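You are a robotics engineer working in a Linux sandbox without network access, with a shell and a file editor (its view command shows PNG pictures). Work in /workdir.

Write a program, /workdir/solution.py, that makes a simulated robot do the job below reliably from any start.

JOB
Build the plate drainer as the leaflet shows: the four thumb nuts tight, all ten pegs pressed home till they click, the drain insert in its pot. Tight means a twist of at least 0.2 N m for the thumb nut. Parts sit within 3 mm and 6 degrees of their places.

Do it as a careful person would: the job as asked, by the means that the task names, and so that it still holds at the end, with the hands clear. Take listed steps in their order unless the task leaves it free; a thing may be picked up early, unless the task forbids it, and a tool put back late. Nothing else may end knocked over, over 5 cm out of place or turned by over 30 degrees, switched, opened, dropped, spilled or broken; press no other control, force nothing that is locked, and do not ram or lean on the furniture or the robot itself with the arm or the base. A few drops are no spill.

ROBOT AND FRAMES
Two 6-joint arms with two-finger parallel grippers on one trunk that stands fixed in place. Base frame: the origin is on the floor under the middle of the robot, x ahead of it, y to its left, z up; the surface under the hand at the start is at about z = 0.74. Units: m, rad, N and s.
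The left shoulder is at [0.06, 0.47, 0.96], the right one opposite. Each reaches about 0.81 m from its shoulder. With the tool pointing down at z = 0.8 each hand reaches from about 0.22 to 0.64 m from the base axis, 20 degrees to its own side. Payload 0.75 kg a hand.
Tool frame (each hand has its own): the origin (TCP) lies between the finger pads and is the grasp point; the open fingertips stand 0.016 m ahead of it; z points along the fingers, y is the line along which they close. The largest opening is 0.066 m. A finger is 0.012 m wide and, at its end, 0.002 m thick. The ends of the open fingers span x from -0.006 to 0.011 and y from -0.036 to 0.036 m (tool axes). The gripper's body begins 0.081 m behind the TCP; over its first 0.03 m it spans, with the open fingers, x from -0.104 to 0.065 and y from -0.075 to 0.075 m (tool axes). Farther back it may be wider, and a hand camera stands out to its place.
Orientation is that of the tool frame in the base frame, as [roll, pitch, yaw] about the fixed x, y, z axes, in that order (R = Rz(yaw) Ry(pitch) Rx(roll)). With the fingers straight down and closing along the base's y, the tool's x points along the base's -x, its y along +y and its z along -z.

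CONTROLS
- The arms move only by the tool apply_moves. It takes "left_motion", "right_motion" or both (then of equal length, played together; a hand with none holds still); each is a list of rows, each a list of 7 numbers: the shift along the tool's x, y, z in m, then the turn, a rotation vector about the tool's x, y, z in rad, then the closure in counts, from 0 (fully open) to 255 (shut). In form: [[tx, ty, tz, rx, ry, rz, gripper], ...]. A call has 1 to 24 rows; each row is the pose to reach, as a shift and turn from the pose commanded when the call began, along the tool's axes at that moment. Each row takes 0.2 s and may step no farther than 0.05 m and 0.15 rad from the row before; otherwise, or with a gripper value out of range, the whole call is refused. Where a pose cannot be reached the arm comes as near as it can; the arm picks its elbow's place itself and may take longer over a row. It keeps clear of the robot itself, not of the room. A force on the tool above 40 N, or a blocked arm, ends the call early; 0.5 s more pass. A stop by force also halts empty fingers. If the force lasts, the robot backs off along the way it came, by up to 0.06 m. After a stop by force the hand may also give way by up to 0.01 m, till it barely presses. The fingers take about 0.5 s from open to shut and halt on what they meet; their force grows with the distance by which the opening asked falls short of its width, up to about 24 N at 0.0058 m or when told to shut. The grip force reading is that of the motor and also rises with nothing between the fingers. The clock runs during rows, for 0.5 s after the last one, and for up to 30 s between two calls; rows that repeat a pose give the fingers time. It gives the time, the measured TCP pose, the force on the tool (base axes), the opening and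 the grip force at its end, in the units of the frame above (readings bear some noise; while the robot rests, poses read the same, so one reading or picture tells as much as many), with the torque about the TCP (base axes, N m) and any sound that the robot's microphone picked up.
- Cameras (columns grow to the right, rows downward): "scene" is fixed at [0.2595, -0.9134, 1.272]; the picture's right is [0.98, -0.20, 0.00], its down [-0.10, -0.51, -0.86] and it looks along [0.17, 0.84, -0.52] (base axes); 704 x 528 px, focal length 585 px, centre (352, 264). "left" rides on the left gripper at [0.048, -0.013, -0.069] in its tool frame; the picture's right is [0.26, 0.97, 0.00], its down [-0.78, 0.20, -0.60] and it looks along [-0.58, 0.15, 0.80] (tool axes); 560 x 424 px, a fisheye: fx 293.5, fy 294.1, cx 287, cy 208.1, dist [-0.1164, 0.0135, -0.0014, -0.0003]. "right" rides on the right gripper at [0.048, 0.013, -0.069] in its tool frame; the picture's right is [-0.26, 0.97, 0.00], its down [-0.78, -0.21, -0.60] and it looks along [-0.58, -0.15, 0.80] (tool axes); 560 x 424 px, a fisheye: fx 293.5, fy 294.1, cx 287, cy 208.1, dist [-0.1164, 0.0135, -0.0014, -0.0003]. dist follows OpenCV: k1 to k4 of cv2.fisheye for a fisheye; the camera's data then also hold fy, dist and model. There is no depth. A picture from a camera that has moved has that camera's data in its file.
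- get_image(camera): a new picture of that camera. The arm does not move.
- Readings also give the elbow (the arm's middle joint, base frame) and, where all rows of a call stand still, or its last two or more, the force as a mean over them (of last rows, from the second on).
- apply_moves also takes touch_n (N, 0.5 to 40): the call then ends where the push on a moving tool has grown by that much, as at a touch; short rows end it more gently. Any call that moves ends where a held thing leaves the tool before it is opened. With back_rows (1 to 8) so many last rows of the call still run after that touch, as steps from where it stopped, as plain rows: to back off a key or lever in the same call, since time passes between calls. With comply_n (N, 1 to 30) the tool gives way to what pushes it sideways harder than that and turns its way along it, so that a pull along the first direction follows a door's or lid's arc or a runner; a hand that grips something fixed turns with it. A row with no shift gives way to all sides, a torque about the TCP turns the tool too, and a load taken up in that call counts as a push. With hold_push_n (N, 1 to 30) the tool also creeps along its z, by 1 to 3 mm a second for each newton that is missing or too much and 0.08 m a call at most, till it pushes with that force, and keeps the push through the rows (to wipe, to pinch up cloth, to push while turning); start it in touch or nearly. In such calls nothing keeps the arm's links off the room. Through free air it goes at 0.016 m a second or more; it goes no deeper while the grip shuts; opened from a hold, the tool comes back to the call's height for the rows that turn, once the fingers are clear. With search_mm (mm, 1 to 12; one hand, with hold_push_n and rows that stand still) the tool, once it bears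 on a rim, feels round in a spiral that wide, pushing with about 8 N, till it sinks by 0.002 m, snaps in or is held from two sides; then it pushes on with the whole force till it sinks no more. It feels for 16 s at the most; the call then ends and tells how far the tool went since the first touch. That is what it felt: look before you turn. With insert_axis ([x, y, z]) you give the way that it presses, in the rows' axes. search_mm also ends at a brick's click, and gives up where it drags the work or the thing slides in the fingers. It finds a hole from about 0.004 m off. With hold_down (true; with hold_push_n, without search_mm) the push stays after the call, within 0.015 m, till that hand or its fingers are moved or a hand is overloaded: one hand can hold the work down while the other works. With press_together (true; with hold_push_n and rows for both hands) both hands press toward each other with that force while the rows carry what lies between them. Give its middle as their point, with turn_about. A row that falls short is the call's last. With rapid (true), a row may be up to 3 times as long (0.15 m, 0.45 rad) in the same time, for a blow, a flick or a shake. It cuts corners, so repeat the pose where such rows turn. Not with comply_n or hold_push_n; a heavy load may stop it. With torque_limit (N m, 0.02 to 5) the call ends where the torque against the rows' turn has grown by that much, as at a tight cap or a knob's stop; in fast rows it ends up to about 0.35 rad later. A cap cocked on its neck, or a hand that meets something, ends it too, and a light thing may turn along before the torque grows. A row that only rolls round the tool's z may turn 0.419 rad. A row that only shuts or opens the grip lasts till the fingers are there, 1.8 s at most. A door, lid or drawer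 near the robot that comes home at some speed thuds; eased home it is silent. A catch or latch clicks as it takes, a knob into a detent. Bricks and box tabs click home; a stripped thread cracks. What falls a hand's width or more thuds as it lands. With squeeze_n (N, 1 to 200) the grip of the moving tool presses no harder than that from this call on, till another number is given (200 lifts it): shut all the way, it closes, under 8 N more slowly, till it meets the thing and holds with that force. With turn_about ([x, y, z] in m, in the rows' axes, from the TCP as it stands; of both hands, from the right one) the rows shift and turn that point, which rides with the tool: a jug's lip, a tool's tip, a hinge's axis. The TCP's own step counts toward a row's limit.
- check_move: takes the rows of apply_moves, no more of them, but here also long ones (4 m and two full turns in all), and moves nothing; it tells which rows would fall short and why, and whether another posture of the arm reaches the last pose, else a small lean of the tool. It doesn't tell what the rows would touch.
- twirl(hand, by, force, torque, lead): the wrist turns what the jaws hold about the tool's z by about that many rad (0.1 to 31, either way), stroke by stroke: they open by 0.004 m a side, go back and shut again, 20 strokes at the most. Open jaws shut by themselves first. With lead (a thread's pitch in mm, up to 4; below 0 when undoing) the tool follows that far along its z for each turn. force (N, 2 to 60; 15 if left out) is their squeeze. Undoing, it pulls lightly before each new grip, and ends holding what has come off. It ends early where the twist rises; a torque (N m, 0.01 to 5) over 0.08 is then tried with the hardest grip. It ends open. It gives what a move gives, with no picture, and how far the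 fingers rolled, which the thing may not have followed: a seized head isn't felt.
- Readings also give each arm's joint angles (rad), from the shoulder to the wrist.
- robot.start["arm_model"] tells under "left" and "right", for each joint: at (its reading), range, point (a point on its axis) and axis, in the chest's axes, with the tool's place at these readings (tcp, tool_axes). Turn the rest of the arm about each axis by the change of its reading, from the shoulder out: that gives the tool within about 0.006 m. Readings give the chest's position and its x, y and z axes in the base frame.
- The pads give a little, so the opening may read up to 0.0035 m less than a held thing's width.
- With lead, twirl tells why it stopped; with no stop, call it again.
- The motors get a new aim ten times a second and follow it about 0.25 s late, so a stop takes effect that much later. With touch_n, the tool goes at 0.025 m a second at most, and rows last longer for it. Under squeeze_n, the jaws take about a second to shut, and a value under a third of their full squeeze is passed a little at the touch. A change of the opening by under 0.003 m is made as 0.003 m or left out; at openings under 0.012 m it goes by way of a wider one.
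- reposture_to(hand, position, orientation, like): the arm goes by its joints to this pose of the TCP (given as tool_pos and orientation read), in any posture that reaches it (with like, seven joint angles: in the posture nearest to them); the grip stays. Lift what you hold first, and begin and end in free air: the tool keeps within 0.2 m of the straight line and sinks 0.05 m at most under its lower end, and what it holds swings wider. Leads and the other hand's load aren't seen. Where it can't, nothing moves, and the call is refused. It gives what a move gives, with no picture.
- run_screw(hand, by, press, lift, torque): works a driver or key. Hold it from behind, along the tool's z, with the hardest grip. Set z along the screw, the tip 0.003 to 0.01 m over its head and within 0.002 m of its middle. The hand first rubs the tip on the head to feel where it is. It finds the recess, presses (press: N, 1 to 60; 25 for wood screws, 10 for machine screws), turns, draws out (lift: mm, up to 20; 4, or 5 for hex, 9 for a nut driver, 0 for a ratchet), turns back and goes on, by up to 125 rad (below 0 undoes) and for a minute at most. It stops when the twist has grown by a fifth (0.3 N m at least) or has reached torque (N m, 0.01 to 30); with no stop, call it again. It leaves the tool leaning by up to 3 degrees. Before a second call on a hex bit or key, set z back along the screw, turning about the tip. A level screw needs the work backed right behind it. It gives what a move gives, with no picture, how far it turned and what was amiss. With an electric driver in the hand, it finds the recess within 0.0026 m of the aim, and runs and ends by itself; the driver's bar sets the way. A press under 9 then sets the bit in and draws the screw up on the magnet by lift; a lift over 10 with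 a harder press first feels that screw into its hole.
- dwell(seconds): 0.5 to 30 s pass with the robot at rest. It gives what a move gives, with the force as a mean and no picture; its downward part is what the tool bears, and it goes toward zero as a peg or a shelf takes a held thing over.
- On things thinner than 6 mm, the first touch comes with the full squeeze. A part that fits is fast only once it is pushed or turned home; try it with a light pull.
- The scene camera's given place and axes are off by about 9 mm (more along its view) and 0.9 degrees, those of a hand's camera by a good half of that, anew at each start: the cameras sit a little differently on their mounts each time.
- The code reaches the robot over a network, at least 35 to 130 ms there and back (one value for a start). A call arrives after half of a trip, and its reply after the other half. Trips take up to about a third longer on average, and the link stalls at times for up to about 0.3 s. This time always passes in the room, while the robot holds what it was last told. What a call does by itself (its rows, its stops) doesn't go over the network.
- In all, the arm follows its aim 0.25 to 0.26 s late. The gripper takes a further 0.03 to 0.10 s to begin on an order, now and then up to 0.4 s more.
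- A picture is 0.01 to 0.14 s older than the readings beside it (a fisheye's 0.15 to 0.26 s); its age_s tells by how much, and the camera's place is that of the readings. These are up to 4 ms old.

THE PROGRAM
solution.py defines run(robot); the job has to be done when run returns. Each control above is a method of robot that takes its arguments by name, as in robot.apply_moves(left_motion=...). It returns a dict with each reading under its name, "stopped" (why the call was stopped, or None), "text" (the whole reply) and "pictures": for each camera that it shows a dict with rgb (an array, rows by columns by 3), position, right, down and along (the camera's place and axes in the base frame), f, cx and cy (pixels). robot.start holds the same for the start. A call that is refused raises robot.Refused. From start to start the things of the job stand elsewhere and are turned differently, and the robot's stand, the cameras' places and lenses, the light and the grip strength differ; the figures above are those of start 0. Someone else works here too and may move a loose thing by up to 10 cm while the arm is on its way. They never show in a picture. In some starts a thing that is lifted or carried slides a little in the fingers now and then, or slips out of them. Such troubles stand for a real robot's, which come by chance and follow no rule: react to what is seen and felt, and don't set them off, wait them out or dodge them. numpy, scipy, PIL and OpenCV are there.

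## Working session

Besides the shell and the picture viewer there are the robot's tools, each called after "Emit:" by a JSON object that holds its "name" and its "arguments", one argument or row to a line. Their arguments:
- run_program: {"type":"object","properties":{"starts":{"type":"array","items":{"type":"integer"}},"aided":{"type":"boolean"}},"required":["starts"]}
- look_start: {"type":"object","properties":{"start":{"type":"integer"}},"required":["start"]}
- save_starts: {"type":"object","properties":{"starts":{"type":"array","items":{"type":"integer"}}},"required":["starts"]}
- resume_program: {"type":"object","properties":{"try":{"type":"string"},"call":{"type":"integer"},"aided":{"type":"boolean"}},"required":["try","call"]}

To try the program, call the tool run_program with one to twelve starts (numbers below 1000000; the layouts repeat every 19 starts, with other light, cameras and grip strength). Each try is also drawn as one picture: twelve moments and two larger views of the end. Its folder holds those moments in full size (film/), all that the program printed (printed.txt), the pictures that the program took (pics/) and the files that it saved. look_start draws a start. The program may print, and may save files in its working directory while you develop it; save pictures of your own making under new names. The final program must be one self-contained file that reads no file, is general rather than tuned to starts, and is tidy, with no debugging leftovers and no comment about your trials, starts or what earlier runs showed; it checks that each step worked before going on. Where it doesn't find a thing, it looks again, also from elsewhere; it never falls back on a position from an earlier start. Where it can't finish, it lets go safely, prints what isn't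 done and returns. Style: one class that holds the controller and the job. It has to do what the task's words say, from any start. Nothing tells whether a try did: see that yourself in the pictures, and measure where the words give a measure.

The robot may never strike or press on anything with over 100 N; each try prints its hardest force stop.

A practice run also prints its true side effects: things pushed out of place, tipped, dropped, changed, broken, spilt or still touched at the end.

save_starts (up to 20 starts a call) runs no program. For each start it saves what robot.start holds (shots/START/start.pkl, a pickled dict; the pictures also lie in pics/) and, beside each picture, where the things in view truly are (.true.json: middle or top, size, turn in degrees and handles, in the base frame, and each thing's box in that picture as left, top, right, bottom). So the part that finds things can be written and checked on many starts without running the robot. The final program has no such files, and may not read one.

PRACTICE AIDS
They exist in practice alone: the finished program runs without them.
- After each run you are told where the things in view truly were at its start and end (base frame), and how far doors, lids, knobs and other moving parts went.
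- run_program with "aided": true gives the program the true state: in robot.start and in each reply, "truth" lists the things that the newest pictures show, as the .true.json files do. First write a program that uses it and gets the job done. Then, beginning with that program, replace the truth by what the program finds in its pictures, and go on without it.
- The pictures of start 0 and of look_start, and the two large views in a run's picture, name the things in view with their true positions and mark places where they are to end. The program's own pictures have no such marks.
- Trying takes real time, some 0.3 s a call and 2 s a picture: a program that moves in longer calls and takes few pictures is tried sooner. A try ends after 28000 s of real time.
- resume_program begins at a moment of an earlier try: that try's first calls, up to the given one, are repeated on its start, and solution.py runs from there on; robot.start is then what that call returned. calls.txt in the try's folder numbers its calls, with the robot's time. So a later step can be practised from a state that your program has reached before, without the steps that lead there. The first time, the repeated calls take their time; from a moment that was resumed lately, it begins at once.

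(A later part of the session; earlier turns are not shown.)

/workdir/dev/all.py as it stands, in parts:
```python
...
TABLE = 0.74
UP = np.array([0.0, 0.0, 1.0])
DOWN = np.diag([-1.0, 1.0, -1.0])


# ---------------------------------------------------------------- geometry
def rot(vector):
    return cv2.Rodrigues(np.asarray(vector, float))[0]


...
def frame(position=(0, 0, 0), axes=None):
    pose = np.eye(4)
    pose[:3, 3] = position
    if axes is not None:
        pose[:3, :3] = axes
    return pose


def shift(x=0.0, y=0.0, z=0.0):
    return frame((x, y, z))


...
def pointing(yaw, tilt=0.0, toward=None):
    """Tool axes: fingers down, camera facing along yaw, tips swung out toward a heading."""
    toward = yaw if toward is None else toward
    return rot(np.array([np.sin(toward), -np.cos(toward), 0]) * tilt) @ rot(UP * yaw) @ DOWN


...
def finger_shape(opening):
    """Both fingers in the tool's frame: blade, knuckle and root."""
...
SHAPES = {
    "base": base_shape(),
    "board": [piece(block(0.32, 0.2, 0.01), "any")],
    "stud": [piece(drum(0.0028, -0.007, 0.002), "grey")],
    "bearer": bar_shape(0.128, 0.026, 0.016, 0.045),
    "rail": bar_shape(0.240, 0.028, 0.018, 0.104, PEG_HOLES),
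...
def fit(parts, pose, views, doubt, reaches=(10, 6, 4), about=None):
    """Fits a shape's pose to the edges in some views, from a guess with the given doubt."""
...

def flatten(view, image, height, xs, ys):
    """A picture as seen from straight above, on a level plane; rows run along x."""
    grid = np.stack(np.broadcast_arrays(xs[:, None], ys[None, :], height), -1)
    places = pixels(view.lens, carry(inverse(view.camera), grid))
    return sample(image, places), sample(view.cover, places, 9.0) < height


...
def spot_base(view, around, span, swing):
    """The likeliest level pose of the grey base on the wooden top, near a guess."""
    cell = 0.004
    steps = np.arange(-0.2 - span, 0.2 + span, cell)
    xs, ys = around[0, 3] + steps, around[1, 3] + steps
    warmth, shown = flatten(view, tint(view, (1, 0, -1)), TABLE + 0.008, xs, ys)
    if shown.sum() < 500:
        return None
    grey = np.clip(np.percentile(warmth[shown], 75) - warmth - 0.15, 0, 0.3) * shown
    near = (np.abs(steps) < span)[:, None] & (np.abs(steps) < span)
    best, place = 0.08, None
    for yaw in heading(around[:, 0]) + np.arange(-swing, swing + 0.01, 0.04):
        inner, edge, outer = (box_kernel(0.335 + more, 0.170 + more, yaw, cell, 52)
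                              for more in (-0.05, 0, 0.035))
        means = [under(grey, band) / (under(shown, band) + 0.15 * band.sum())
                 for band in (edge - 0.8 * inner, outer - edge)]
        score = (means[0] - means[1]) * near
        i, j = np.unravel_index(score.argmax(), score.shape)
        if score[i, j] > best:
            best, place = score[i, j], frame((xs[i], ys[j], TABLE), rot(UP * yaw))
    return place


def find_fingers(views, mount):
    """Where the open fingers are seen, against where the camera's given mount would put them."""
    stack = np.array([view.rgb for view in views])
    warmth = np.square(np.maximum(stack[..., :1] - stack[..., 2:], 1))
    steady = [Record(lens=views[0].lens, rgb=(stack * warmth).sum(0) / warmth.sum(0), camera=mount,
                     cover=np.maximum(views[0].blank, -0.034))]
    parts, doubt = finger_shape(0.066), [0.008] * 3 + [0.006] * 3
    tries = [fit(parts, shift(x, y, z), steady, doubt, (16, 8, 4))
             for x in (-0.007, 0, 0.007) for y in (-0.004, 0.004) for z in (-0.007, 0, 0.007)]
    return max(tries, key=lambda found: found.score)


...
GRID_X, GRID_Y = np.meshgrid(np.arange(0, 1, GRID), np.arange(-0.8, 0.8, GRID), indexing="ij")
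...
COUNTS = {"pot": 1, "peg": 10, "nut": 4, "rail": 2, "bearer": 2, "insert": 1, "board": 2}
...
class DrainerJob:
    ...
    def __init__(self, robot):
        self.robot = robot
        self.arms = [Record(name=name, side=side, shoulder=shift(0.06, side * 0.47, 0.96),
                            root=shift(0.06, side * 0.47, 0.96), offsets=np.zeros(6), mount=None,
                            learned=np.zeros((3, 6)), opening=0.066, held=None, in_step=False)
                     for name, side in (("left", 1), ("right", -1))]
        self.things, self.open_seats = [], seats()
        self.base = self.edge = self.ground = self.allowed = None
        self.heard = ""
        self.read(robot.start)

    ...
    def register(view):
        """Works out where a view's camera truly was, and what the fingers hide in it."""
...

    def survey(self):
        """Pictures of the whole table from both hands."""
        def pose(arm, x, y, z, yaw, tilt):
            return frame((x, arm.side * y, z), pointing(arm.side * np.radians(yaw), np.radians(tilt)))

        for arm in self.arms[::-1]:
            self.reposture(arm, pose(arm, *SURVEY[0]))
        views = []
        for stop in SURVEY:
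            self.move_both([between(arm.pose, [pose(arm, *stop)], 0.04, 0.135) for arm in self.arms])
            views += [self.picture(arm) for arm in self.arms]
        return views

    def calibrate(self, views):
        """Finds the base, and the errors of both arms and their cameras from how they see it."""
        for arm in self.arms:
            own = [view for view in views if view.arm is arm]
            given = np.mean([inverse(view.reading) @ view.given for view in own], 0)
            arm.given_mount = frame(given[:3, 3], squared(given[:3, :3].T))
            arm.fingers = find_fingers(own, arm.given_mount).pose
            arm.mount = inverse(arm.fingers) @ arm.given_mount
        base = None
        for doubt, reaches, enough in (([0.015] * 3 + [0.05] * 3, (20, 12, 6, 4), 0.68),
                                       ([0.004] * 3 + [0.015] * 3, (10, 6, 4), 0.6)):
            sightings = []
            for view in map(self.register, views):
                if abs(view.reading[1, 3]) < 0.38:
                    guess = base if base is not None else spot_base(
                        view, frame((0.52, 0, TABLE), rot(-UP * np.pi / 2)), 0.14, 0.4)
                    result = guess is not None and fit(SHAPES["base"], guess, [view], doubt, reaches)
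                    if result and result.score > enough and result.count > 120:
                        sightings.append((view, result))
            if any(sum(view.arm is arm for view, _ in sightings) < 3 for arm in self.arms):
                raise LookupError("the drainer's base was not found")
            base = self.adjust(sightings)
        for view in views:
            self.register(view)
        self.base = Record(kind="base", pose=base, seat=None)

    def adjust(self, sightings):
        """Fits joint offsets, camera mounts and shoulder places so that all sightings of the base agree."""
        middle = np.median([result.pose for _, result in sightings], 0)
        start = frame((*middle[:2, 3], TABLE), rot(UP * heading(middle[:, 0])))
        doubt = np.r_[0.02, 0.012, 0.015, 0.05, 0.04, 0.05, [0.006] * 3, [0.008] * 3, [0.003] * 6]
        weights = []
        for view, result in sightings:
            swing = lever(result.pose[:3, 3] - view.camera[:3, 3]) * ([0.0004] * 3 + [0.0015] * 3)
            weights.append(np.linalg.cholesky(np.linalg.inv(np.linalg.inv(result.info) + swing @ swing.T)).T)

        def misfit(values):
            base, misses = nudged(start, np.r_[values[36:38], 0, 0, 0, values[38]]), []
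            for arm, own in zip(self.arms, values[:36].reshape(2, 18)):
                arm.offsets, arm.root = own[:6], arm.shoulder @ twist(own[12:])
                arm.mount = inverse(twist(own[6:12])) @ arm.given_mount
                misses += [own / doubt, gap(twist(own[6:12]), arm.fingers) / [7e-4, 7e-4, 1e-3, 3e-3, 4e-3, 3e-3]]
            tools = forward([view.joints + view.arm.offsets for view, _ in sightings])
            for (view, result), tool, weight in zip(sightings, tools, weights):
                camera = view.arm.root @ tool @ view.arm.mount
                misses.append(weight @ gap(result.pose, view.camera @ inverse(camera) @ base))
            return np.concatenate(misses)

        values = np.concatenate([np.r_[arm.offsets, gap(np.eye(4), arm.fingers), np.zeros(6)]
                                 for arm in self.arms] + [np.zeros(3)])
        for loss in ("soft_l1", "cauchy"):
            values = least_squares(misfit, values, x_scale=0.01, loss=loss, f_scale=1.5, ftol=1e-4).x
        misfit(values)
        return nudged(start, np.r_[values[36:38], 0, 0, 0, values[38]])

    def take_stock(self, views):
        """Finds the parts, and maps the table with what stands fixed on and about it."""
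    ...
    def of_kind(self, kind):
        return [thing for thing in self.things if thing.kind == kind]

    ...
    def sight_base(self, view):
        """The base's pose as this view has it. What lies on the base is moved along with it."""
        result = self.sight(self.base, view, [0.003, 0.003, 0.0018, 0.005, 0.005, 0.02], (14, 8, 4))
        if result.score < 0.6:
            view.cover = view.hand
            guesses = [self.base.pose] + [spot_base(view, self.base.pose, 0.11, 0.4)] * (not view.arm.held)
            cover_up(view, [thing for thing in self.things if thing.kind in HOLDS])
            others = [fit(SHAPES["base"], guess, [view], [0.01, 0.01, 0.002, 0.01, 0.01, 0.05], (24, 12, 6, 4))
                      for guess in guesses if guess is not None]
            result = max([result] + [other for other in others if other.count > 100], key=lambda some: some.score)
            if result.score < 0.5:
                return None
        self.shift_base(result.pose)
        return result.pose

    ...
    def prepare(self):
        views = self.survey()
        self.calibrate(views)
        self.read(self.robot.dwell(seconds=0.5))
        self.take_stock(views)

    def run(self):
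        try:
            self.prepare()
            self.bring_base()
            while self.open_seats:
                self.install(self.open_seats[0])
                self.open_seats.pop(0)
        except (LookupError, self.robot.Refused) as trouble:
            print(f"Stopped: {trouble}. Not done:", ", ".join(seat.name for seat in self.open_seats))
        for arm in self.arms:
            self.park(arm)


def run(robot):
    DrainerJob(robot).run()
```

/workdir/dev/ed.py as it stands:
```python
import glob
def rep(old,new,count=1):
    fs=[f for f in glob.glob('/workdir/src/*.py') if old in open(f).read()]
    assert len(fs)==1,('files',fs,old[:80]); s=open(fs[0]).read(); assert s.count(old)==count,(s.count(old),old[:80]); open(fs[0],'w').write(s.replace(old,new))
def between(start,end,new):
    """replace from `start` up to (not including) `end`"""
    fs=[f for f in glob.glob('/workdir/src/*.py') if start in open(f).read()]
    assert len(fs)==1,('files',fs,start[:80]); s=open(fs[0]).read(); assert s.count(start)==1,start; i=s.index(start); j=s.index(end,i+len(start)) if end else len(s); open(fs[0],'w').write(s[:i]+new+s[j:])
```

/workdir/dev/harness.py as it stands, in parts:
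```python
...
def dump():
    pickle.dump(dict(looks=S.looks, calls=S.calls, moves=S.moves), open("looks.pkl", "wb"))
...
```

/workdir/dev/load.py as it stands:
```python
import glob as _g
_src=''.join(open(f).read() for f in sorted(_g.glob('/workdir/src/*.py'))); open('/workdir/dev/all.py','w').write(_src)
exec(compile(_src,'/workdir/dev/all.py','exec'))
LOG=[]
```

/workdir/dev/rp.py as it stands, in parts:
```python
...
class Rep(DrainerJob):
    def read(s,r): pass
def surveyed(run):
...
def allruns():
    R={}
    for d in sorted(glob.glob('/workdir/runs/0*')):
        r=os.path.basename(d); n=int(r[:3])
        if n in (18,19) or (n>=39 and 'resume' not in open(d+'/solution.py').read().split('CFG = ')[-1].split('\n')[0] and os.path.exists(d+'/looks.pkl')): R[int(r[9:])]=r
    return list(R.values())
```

View /workdir/v/s.png

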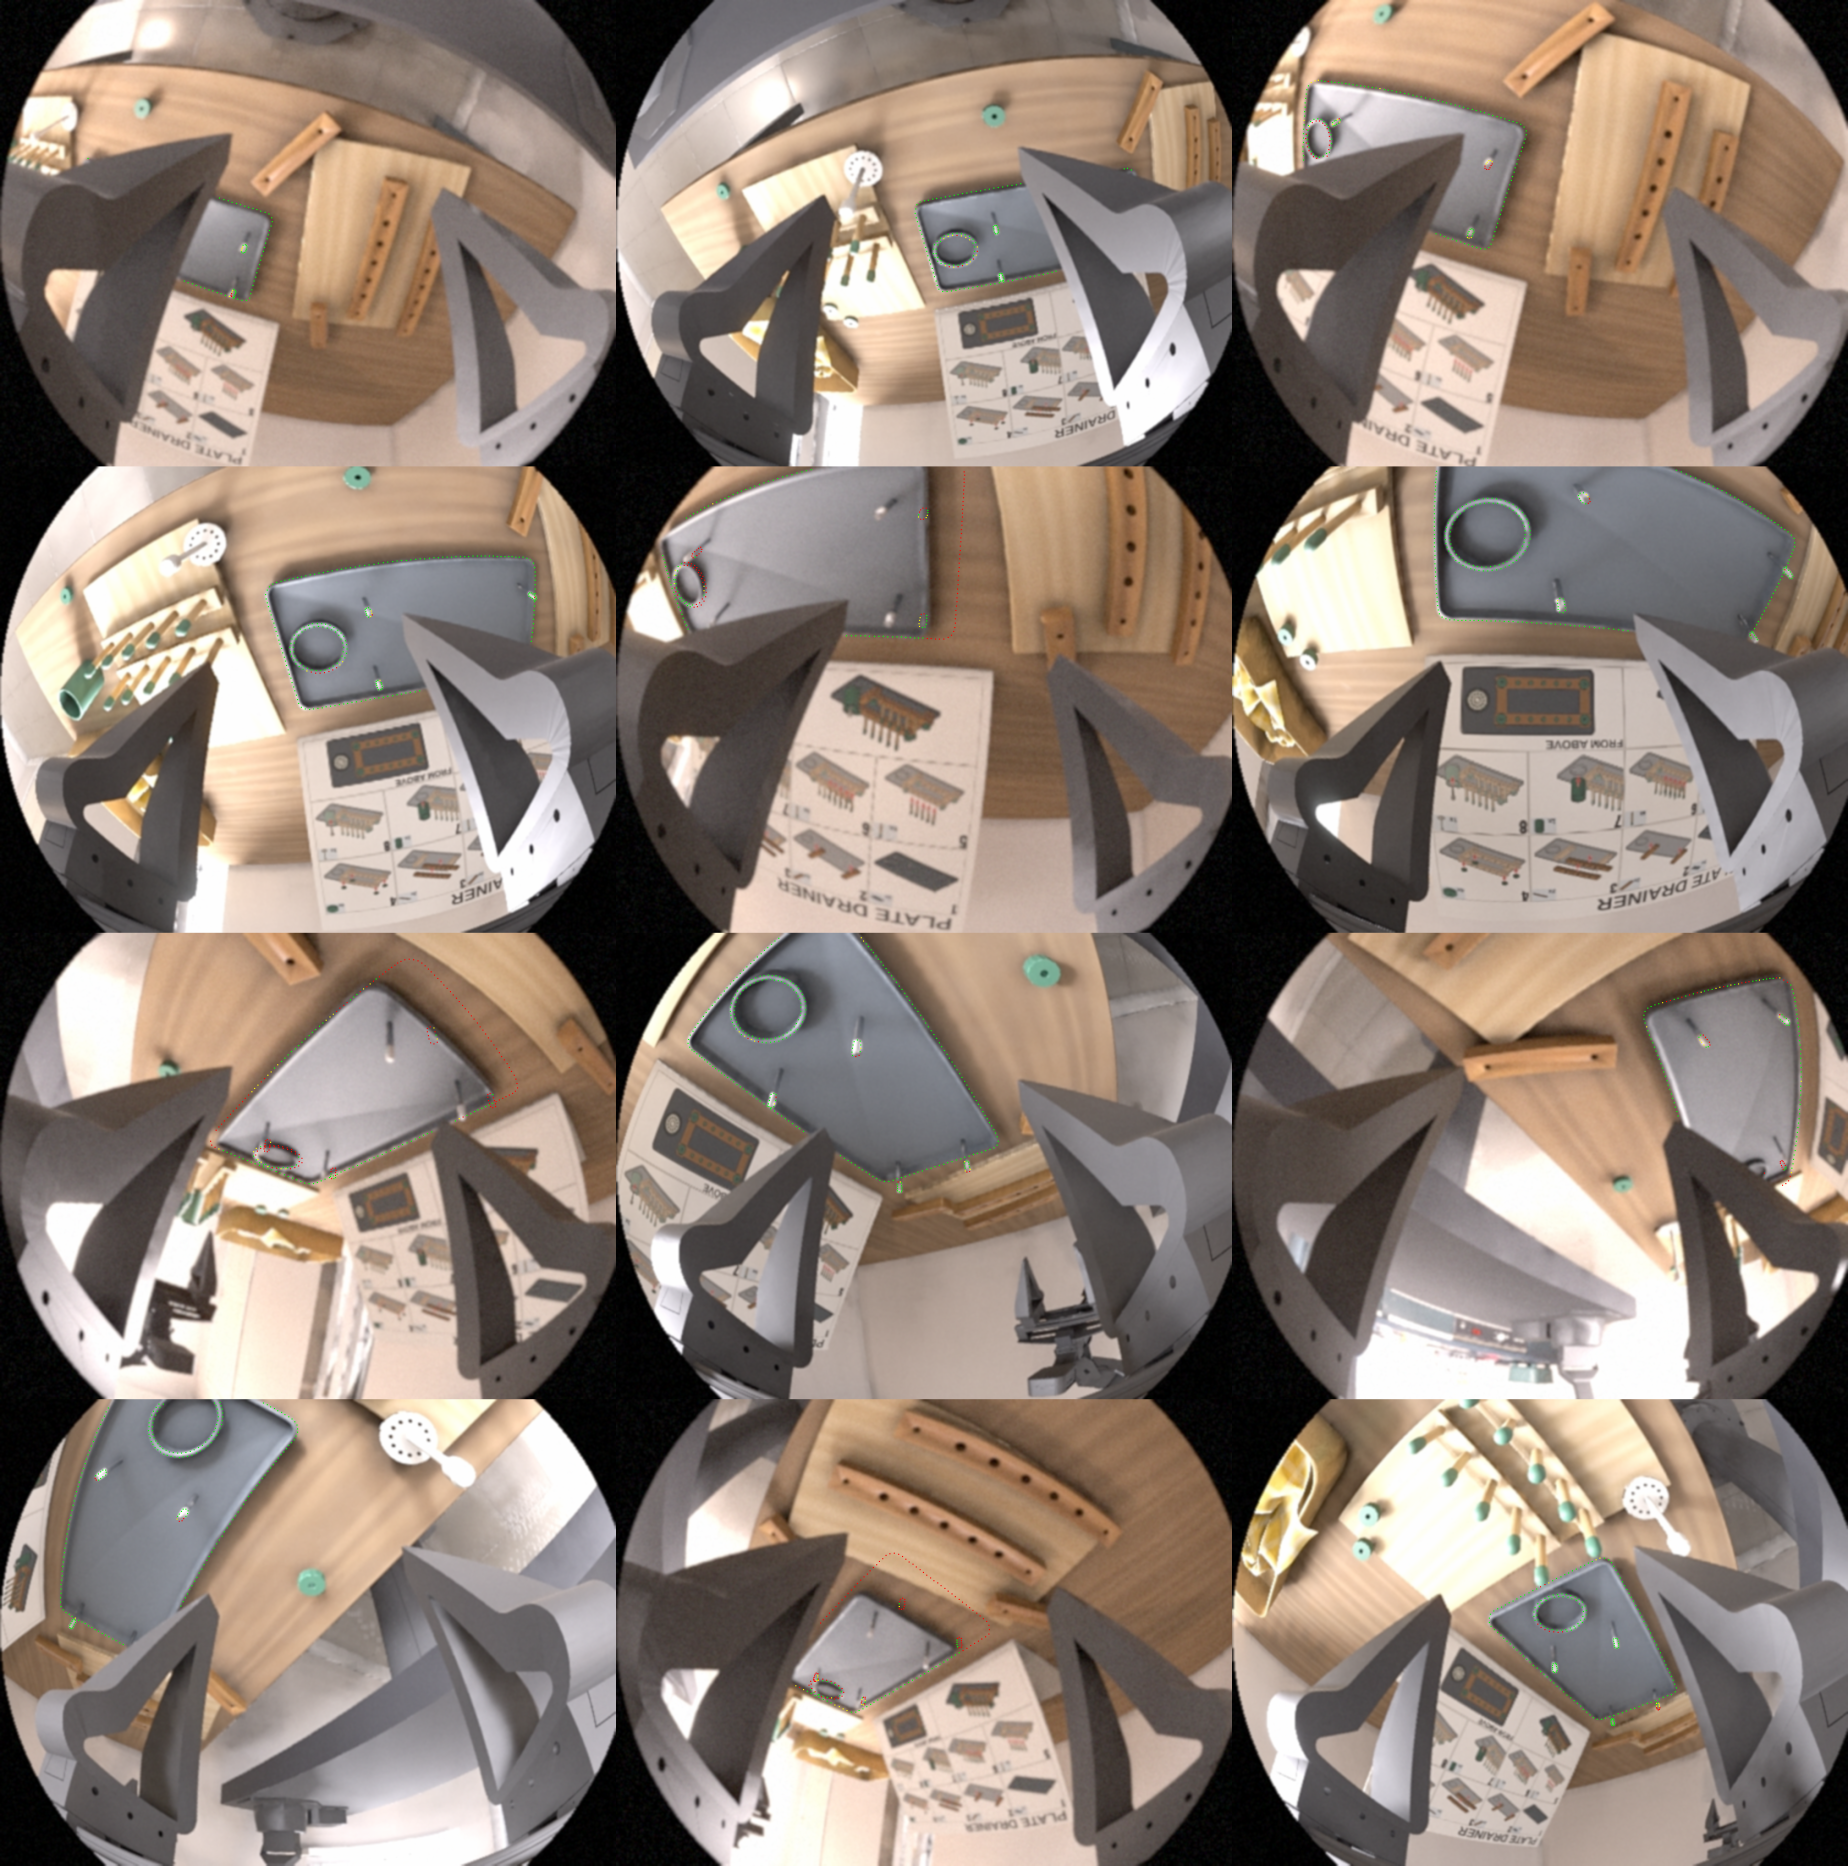

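```bash
cd /workdir && cat > dev/e1.py <<'EOF'
exec(open('/workdir/dev/ed.py').read())
between('''        base = None
        for doubt, reaches, enough in''','''    def adjust(''','''        base, near = None, [view for view in views if abs(view.reading[1, 3]) < 0.38]
        wide, narrow = ([0.015] * 3 + [0.05] * 3, (20, 12, 6, 4)), ([0.004] * 3 + [0.015] * 3, (10, 6, 4))
        for manner, enough in ((wide, 0.68), (wide, 0.64), (narrow, 0.6)):
            sightings = []
            for view in map(self.register, near):
                if base is None:
                    guesses = spot_base(view, frame((0.52, 0, TABLE), rot(-UP * np.pi / 2)), 0.14, 0.4)
                else:
                    guesses = [shift(x, y) @ base for x, y in AROUND * 0.018 * (manner is wide)]
                result = best_fit(SHAPES["base"], guesses, [view], *manner, enough=enough + 0.05 * (manner is wide))
                if result.score > enough and result.count > 120:
                    sightings.append((view, result))
            if not sightings:
                return
            base = self.adjust(sightings)
        for view in views:
            self.register(view)
        if all(sum(view.arm is arm for view, _ in sightings) > 2 for arm in self.arms):
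            self.base = Record(kind="base", pose=base, seat=None)

''')
rep('''def flatten(view''','''def best_fit(parts, guesses, views, doubt, reaches=(10, 6, 4), about=None, enough=1.0):
    """The best of the fits from several guesses, or the first that is good enough."""
    best = Record(score=-1.0, count=0)
    for guess in guesses:
        best = max(best, fit(parts, guess, views, doubt, reaches, about), key=lambda result: result.score)
        if best.score > enough:
            break
    return best


def flatten(view''')
rep('''    """The likeliest level pose of the grey base on the wooden top, near a guess."""''','''    """The likeliest level pose, if any, of the grey base on the wooden top near a guess."""''')
rep('''    if shown.sum() < 500:
        return None
    grey = np.clip(np.percentile(warmth[shown], 75) - warmth - 0.15, 0, 0.3) * shown
''','''    if shown.sum() < 500:
        return []
    dazzled = flatten(view, view.rgb[..., 0], TABLE + 0.008, xs, ys)[0] > 240
    grey = np.clip(np.percentile(warmth[shown], 75) - warmth - 0.15, 0, 0.3) * (shown & ~dazzled)
''')
rep("best, place = 0.08, None","best, place = 0.08, []")
rep("best, place = score[i, j], frame((xs[i], ys[j], TABLE), rot(UP * yaw))","best, place = score[i, j], [frame((xs[i], ys[j], TABLE), rot(UP * yaw))]")
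rep('''            guesses = [self.base.pose] + [spot_base(view, self.base.pose, 0.11, 0.4)] * (not view.arm.held)
''','''            guesses = [self.base.pose] + spot_base(view, self.base.pose, 0.11, 0.4) * (not view.arm.held)
''')
rep("for guess in guesses if guess is not None]","for guess in guesses]")
rep('''    parts, doubt = finger_shape(0.066), [0.008] * 3 + [0.006] * 3
    tries = [fit(parts, shift(x, y, z), steady, doubt, (16, 8, 4))
             for x in (-0.007, 0, 0.007) for y in (-0.004, 0.004) for z in (-0.007, 0, 0.007)]
    return max(tries, key=lambda found: found.score)
''','''    guesses = [shift(*place) for place in product((-0.007, 0, 0.007), (-0.004, 0.004), (-0.007, 0, 0.007))]
    return best_fit(finger_shape(0.066), guesses, steady, [0.008] * 3 + [0.006] * 3, (16, 8, 4)).pose
''')
rep("find_fingers(own, arm.given_mount).pose","find_fingers(own, arm.given_mount)")
rep('''DOWN = np.diag([-1.0, 1.0, -1.0])
''','''DOWN = np.diag([-1.0, 1.0, -1.0])
AROUND = np.array([(0, 0), (-1, 0), (1, 0), (0, 1), (0, -1)])
''')
rep('''    def survey(self):
        """Pictures of the whole table from both hands."""
        def pose(arm, x, y, z, yaw, tilt):
            return frame((x, arm.side * y, z), pointing(arm.side * np.radians(yaw), np.radians(tilt)))
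''','''    def survey(self, swerve):
        """Pictures of the whole table from both hands."""
        def pose(arm, x, y, z, yaw, tilt):
            return frame((x, arm.side * y, z), pointing(arm.side * np.radians(yaw + swerve), np.radians(tilt)))
''')
between('''        views = self.survey()''','''    def run(self):''','''        """Surveys the table, from other angles too if need be, and takes stock of it."""
        views = []
        for swerve in (0, -20):
            views += self.survey(swerve)
            self.calibrate(views)
            if self.base:
                self.read(self.robot.dwell(seconds=0.5))
                return self.take_stock(views)
        raise LookupError("the drainer's base was not found")

''')
rep("self.base = self.edge = self.ground = self.allowed = None","self.base = self.edge = self.allowed = None\n        self.ground = np.full(GRID_X.shape, TABLE + 0.13)")
EOF
./py dev/e1.py && cat > dev/t1.py <<'EOF'
exec(open('/workdir/dev/rp.py').read())
def one(run):
    cv2.setNumThreads(1); t0=time.time(); j,V=surveyed(run); n=[]
    adj=j.adjust
    def adjust(s): n.append('%d+%d'%tuple(sum(v.arm is a for v,_ in s) for a in j.arms)); return adj(s)
    j.adjust=adjust; j.calibrate(V); t1=time.time()
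    if not j.base: return run+' NO BASE '+str(n)
    j.take_stock(V); o='%s(%d) %s base %s cal %ds stock %ds '%(run,int(run[9:])%19,' '.join(n),np.round(j.base.pose[:2,3]*1000),t1-t0,time.time()-t1)
    o+=' '.join('%s!!%d'%(k,len(j.of_kind(k))) for k,c in COUNTS.items() if len(j.of_kind(k))!=c)
    pickle.dump({k:v for k,v in vars(j).items() if k not in('robot','adjust')},open('dev/cache/J%s.pkl'%run[9:],'wb')); return o
R=[r for r in allruns() if len(sys.argv)<2 or r[9:] in sys.argv[1:]]
with mp.Pool(2) as p:
    for o in p.imap(one,R): print(o,flush=True)
EOF
(./py dev/t1.py > v/t1.txt 2>&1 &) ; dev/lg 039_start38 'install insert' 36 150
```

```text
> install insert
> pick insert@(351.3,-294.2,801.0) l0 right a0.00 r0.0 o33 c0.0
#849 1354.5 R11 (352.9,-291.6,894.9) s0.369 q0.08 F[8,5,-2] Tz-0.01 w66.0 e(-2.2,0.6,1.9) 002022
- sight_loose insert@(351.3,-294.2,801.0) l0 = None [1 fits s0.53 n110 d(-3.1,-1.3,-0.2) r(1.2,-8.4,-1.6)]
#851 1355.9 R3 (351.5,-293.5,881.9) s0.360 q0.08 F[0,1,4] Tz0.05 w32.6 e(-0.1,0.1,1.1) 022101
#852 1357.4 R4 (350.6,-294.7,851.3) s0.351 q0.09 F[2,1,3] Tz0.03 w32.6 e(-1.0,-1.1,0.5) 122101
#853 1358.2 R1 (351.1,-295.9,851.0) s0.351 q0.08 F[0,0,-2] Tz0.06 w14.6
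#854 1359.8 R5 (351.2,-296.2,877.4) s0.358 q0.07 F[0,0,-7] Tz-0.01 w14.6 e(0.1,-0.4,1.4) 100121
> fit_in right insert
#855 1363.0 R12 (372.8,-130.3,951.4) s0.500 q-0.05 F[-7,-9,-4] Tz0.04 w14.6 e(-1.0,-2.1,1.2) 220120
> line_up right insert (373.8,-128.2,849.2)l0 None
#856 1364.5 R4 (373.6,-128.9,936.6) s0.496 q-0.05 F[1,2,5] Tz-0.03 w14.6 e(-0.1,-0.7,-0.6) 222102
- sight_held right False = False [9 fits s0.23 n136 d(0.2,0.9,0.3) r(-12.3,-8.1,-0.1)]
#858 1365.7 R2 (373.4,-128.8,946.9) s0.500 q-0.05 F[-1,-1,-5] Tz0.00 w14.6 e(-0.3,0.1,2.3) 100121
#859 1367.1 R4 (374.3,-128.8,937.0) s0.497 q-0.05 F[2,1,4] Tz-0.02 w14.6 e(0.5,-0.6,-0.1) 122101
- sight_held right False = False [9 fits s0.22 n136 d(0.3,0.9,0.1) r(-11.8,-8.1,-0.1)]
#861 1368.5 R2 (375.4,-127.9,945.8) s0.502 q-0.05 F[-1,0,-5] Tz0.00 w14.6 e(1.1,0.8,0.7) 100121
#862 1369.9 R4 (374.5,-128.2,938.3) s0.497 q-0.05 F[5,4,2] Tz-0.00 w14.6 e(0.7,-0.0,1.1) 212102
- sight_held right False = False [9 fits s0.22 n135 d(0.2,0.9,0.2) r(-11.4,-7.9,0.3)]
#864 1371.2 R2 (374.5,-128.4,948.3) s0.502 q-0.05 F[-1,-1,-5] Tz0.08 w14.6 e(0.0,-0.2,2.0) 100121
#865 1372.7 R4 (374.7,-128.7,935.7) s0.496 q-0.05 F[1,2,4] Tz0.02 w14.6 e(0.9,-0.5,-1.4) 122102
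- sight_held right False = False [9 fits s0.22 n136 d(0.3,0.9,0.1) r(-11.6,-8.4,-0.1)]
#867 1373.9 R2 (374.8,-128.8,944.9) s0.500 q-0.06 F[0,1,-5] Tz-0.00 w14.6 e(0.1,-0.1,1.1) 100121
> set_aside right
> put_down right (560.0,-352.0,799.3)l0 (560.0,-352.0,799.3)l0
#868 1377.5 R14 (561.7,-351.5,873.5) s0.527 q-0.65 F[2,1,4] Tz-0.01 w14.6 e(0.2,-1.5,-1.1) 022100
- sight_held right = True [9 fits s0.55 n136 d(1.0,0.7,-0.9) r(-7.4,-16.3,-0.5)]
#870 1379.2 R4 (562.1,-349.9,850.6) s0.523 q-0.65 F[3,0,8] Tz-0.00 w14.6 e(-0.2,-0.0,1.0) 222102
#871 1380.6 R1 (561.9,-349.6,850.1) s0.522 q-0.65 F[5,2,-1] Tz-0.01 w31.6
#872 1382.3 R5 (562.3,-349.5,897.9) s0.533 q-0.65 F[-2,0,-6] Tz0.01 w31.6 e(0.4,0.1,2.7) 100121
- sight_loose insert@(559.9,-351.9,799.3) l0 = None [1 fits s0.49 n108 d(1.6,0.1,0.6) r(5.3,-2.2,-0.7)]
> pick insert@(561.5,-351.9,800.0) l0 right a0.00 r0.0 o33 c0.0
#874 1385.4 R11 (566.4,-350.4,892.0) s0.535 q-0.13 F[-6,-1,1] Tz-0.03 w65.6 e(1.4,0.1,-0.0) 020102
- sight_loose insert@(561.5,-351.9,800.0) l0 = None [1 fits s0.53 n112 d(-1.4,-0.0,0.3) r(-3.3,-1.0,-3.5)]
#876 1386.8 R3 (564.0,-350.5,879.6) s0.531 q-0.12 F[4,1,3] Tz-0.03 w32.6 e(0.4,-0.1,-0.7) 222102
#877 1388.2 R4 (564.4,-350.4,849.7) s0.525 q-0.12 F[2,-1,4] Tz-0.01 w32.6 e(0.8,-0.0,-0.5) 122101
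```

```bash
cd /workdir && dev/lg 039_start38 'install insert' 400 150 | grep -n -e standing -e "enter" | head; grep -n "look #" runs/039_start38/log.txt | tail -32 | head -8; ./py dev/ov.py 039_start38 850 857 869 1085 2>&1 | tail -3
```

```text
286:> enter right insert (374.4,-128.6,848.0)l0 0 0
304:- standing right insert@(372.3,-130.3,799.5) l0 insert = ASTRAY 
2587:        look #1069
2596:        look #1073
2606:    look #1075
2624:      look #1082
2657:      look #1094
2669:    look #1097
2674:    look #1099
2679:    look #1101
    im=overlay(D['by'][int(it)],a.z)
               ~~~~~~~^^^^^^^^^
KeyError: 1085
```

```bash
cd /workdir && ./py dev/ov.py 039_start38 850 857 869 1094 -s .6 2>&1 | tail -3
```

```text
(no output)
```

View /workdir/v/s.png

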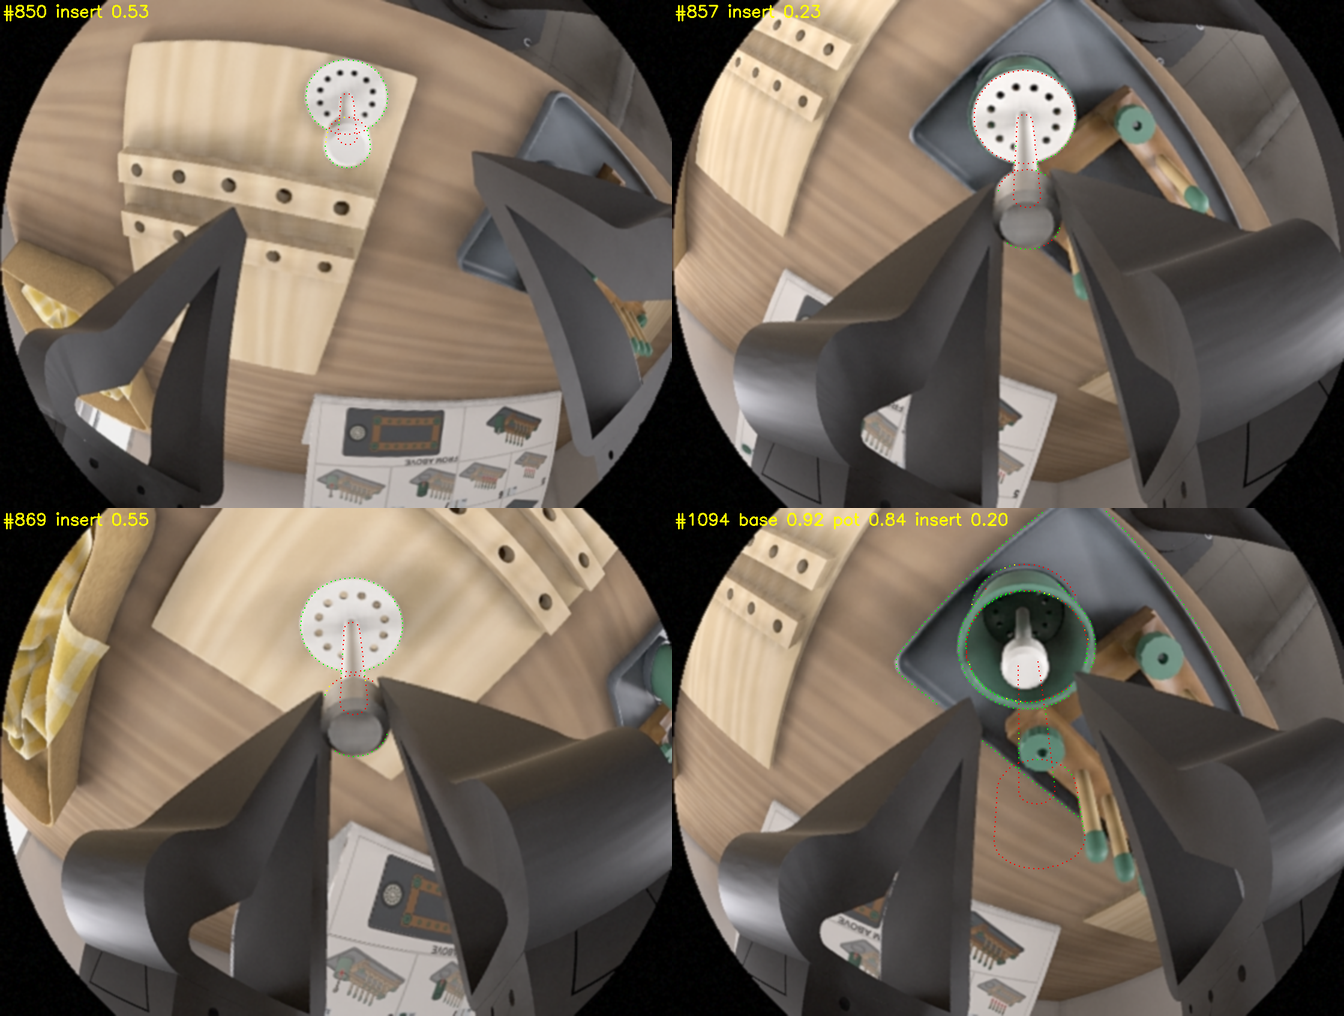

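```bash
cd /workdir && for r in 38 41 42; do echo == $r; grep -B7 "standing.*ASTRAY" runs/039_start$r/log.txt | grep -e "look #" -e ASTRAY -e "aim" | sed 's/^ *//' | cut -c1-130; done; cat v/t1.txt
```

```text
== 38
look #543
- aim peg 2 of the far row = (440.3,61.4,809.0)l0 [4 fits s0.83 n170 d(49.3,33.8,30.9) r(1.4,0.9,0.9)]
- standing left peg@(440.2,59.9,816.2) l0 peg 2 of the far row = ASTRAY 
look #1094
- aim insert = (372.4,-130.7,799.7)l0 [4 fits s0.92 n158 d(0.2,-0.0,0.8) r(0.2,-0.2,0.0)]
- standing right insert@(372.3,-130.3,799.5) l0 insert = ASTRAY 
== 41
look #428
- aim far left nut = None [7 fits s0.93 n51 d(9.9,-5.4,-0.1) r(-0.4,-0.6,78.6)]
- standing left nut@(419.5,161.2,792.0) l0 far left nut = ASTRAY 
look #527
- aim near left nut = None [6 fits s0.72 n76 d(5.9,2.0,-0.1) r(1.5,-0.4,57.8)]
- standing left nut@(336.6,180.0,792.0) l0 near left nut = ASTRAY 
look #576
- aim near left nut = None [6 fits s0.93 n56 d(-7.3,0.3,0.2) r(-1.2,0.6,-54.2)]
- standing left nut@(343.3,194.2,788.4) l0 near left nut = ASTRAY 
look #962
- aim peg 3 of the near row = (318.8,96.5,809.5)l0 [4 fits s0.90 n105 d(-0.9,0.3,-0.3) r(-1.5,0.3,-0.8)]
- standing left peg@(319.1,95.9,817.1) l0 peg 3 of the near row = ASTRAY 
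== 42
look #279
- aim near right nut = (330.7,-82.4,787.7)l0 [5 fits s0.77 n254 d(-0.4,3.3,-0.2) r(-0.5,-0.8,13.7)]
- standing right nut@(330.3,-85.5,792.0) l0 near right nut = ASTRAY 
018_start19(0) 6+8 7+8 7+8 base [521. -40.] cal 8s stock 15s 
018_start20(1) 8+9 8+9 8+9 base [481. -12.] cal 9s stock 17s 
```

```bash
cd /workdir; cat v/t1.txt; wc -l src/*.py; ls; ls dev runs
```

```text
018_start19(0) 6+8 7+8 7+8 base [521. -40.] cal 8s stock 15s 
018_start20(1) 8+9 8+9 8+9 base [481. -12.] cal 9s stock 17s 
018_start21(2) 6+8 7+8 7+8 base [530. -52.] cal 7s stock 23s board!!1
018_start22(3) 8+8 8+8 8+8 base [498.  76.] cal 7s stock 14s 
018_start23(4) 6+8 6+8 6+8 base [542.  -1.] cal 7s stock 16s board!!1
  147 src/a_geo.py
  114 src/b_shape.py
  226 src/c_vision.py
  169 src/d_find.py
  235 src/e_plan.py
  600 src/f_job.py
  337 src/g_fit.py
 1828 total
build.py
dev
ex
pics
py
runs
shots
solution.py
src
start0
v
dev:
__pycache__
all.py
ba0.pkl
ba0.py
cache
cal.py
ctl.py
data.py
det.py
dims.py
e1.py
ed.py
ex1.py
fit0.pkl
fit0.py
fr.pkl
harness.py
jl.py
kin.py
lagfit.py
lg
lib0.py
lm.py
load.py
mark_a.pkl
mark_b.pkl
mkcache.py
off.py
old_geo.py
ov.py
plot.py
rl.py
rp.py
sheet.py
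sm
survey_script.py
t1.py
t2.py
t3.py
t4.py
t5.py
t6.py
t7.py
t8.py
t9.py
top.py
truth.py
vt.py

runs:
002_start0
003_start0
003_start1
003_start2
003_start3
003_start4
003_start5
004_start0
004_start1
004_start13
004_start16
005_start15
005_start6
005_start9
006_start13
007_start13
007_start32
008_start13
009_start13
010_start13
011_start13
012_start13
013_start13
014_start13
015_start13
016_start13
017_start13
018_start19
018_start20
018_start21
018_start22
018_start23
018_start24
018_start25
018_start26
018_start27
018_start28
019_start29
019_start30
019_start31
019_start33
019_start34
019_start35
019_start36
019_start37
020_start19
020_start21
020_start22
020_start23
021_start19
021_start21
021_start23
021_start26
022_start26
023_start19
024_start19
025_start19
026_start19
027_start19
028_start19
029_start19
030_start19
031_start19
032_start19
033_start19
034_start19
035_start19
036_start19
037_start19
038_start19
039_start38
039_start40
039_start41
039_start42
```

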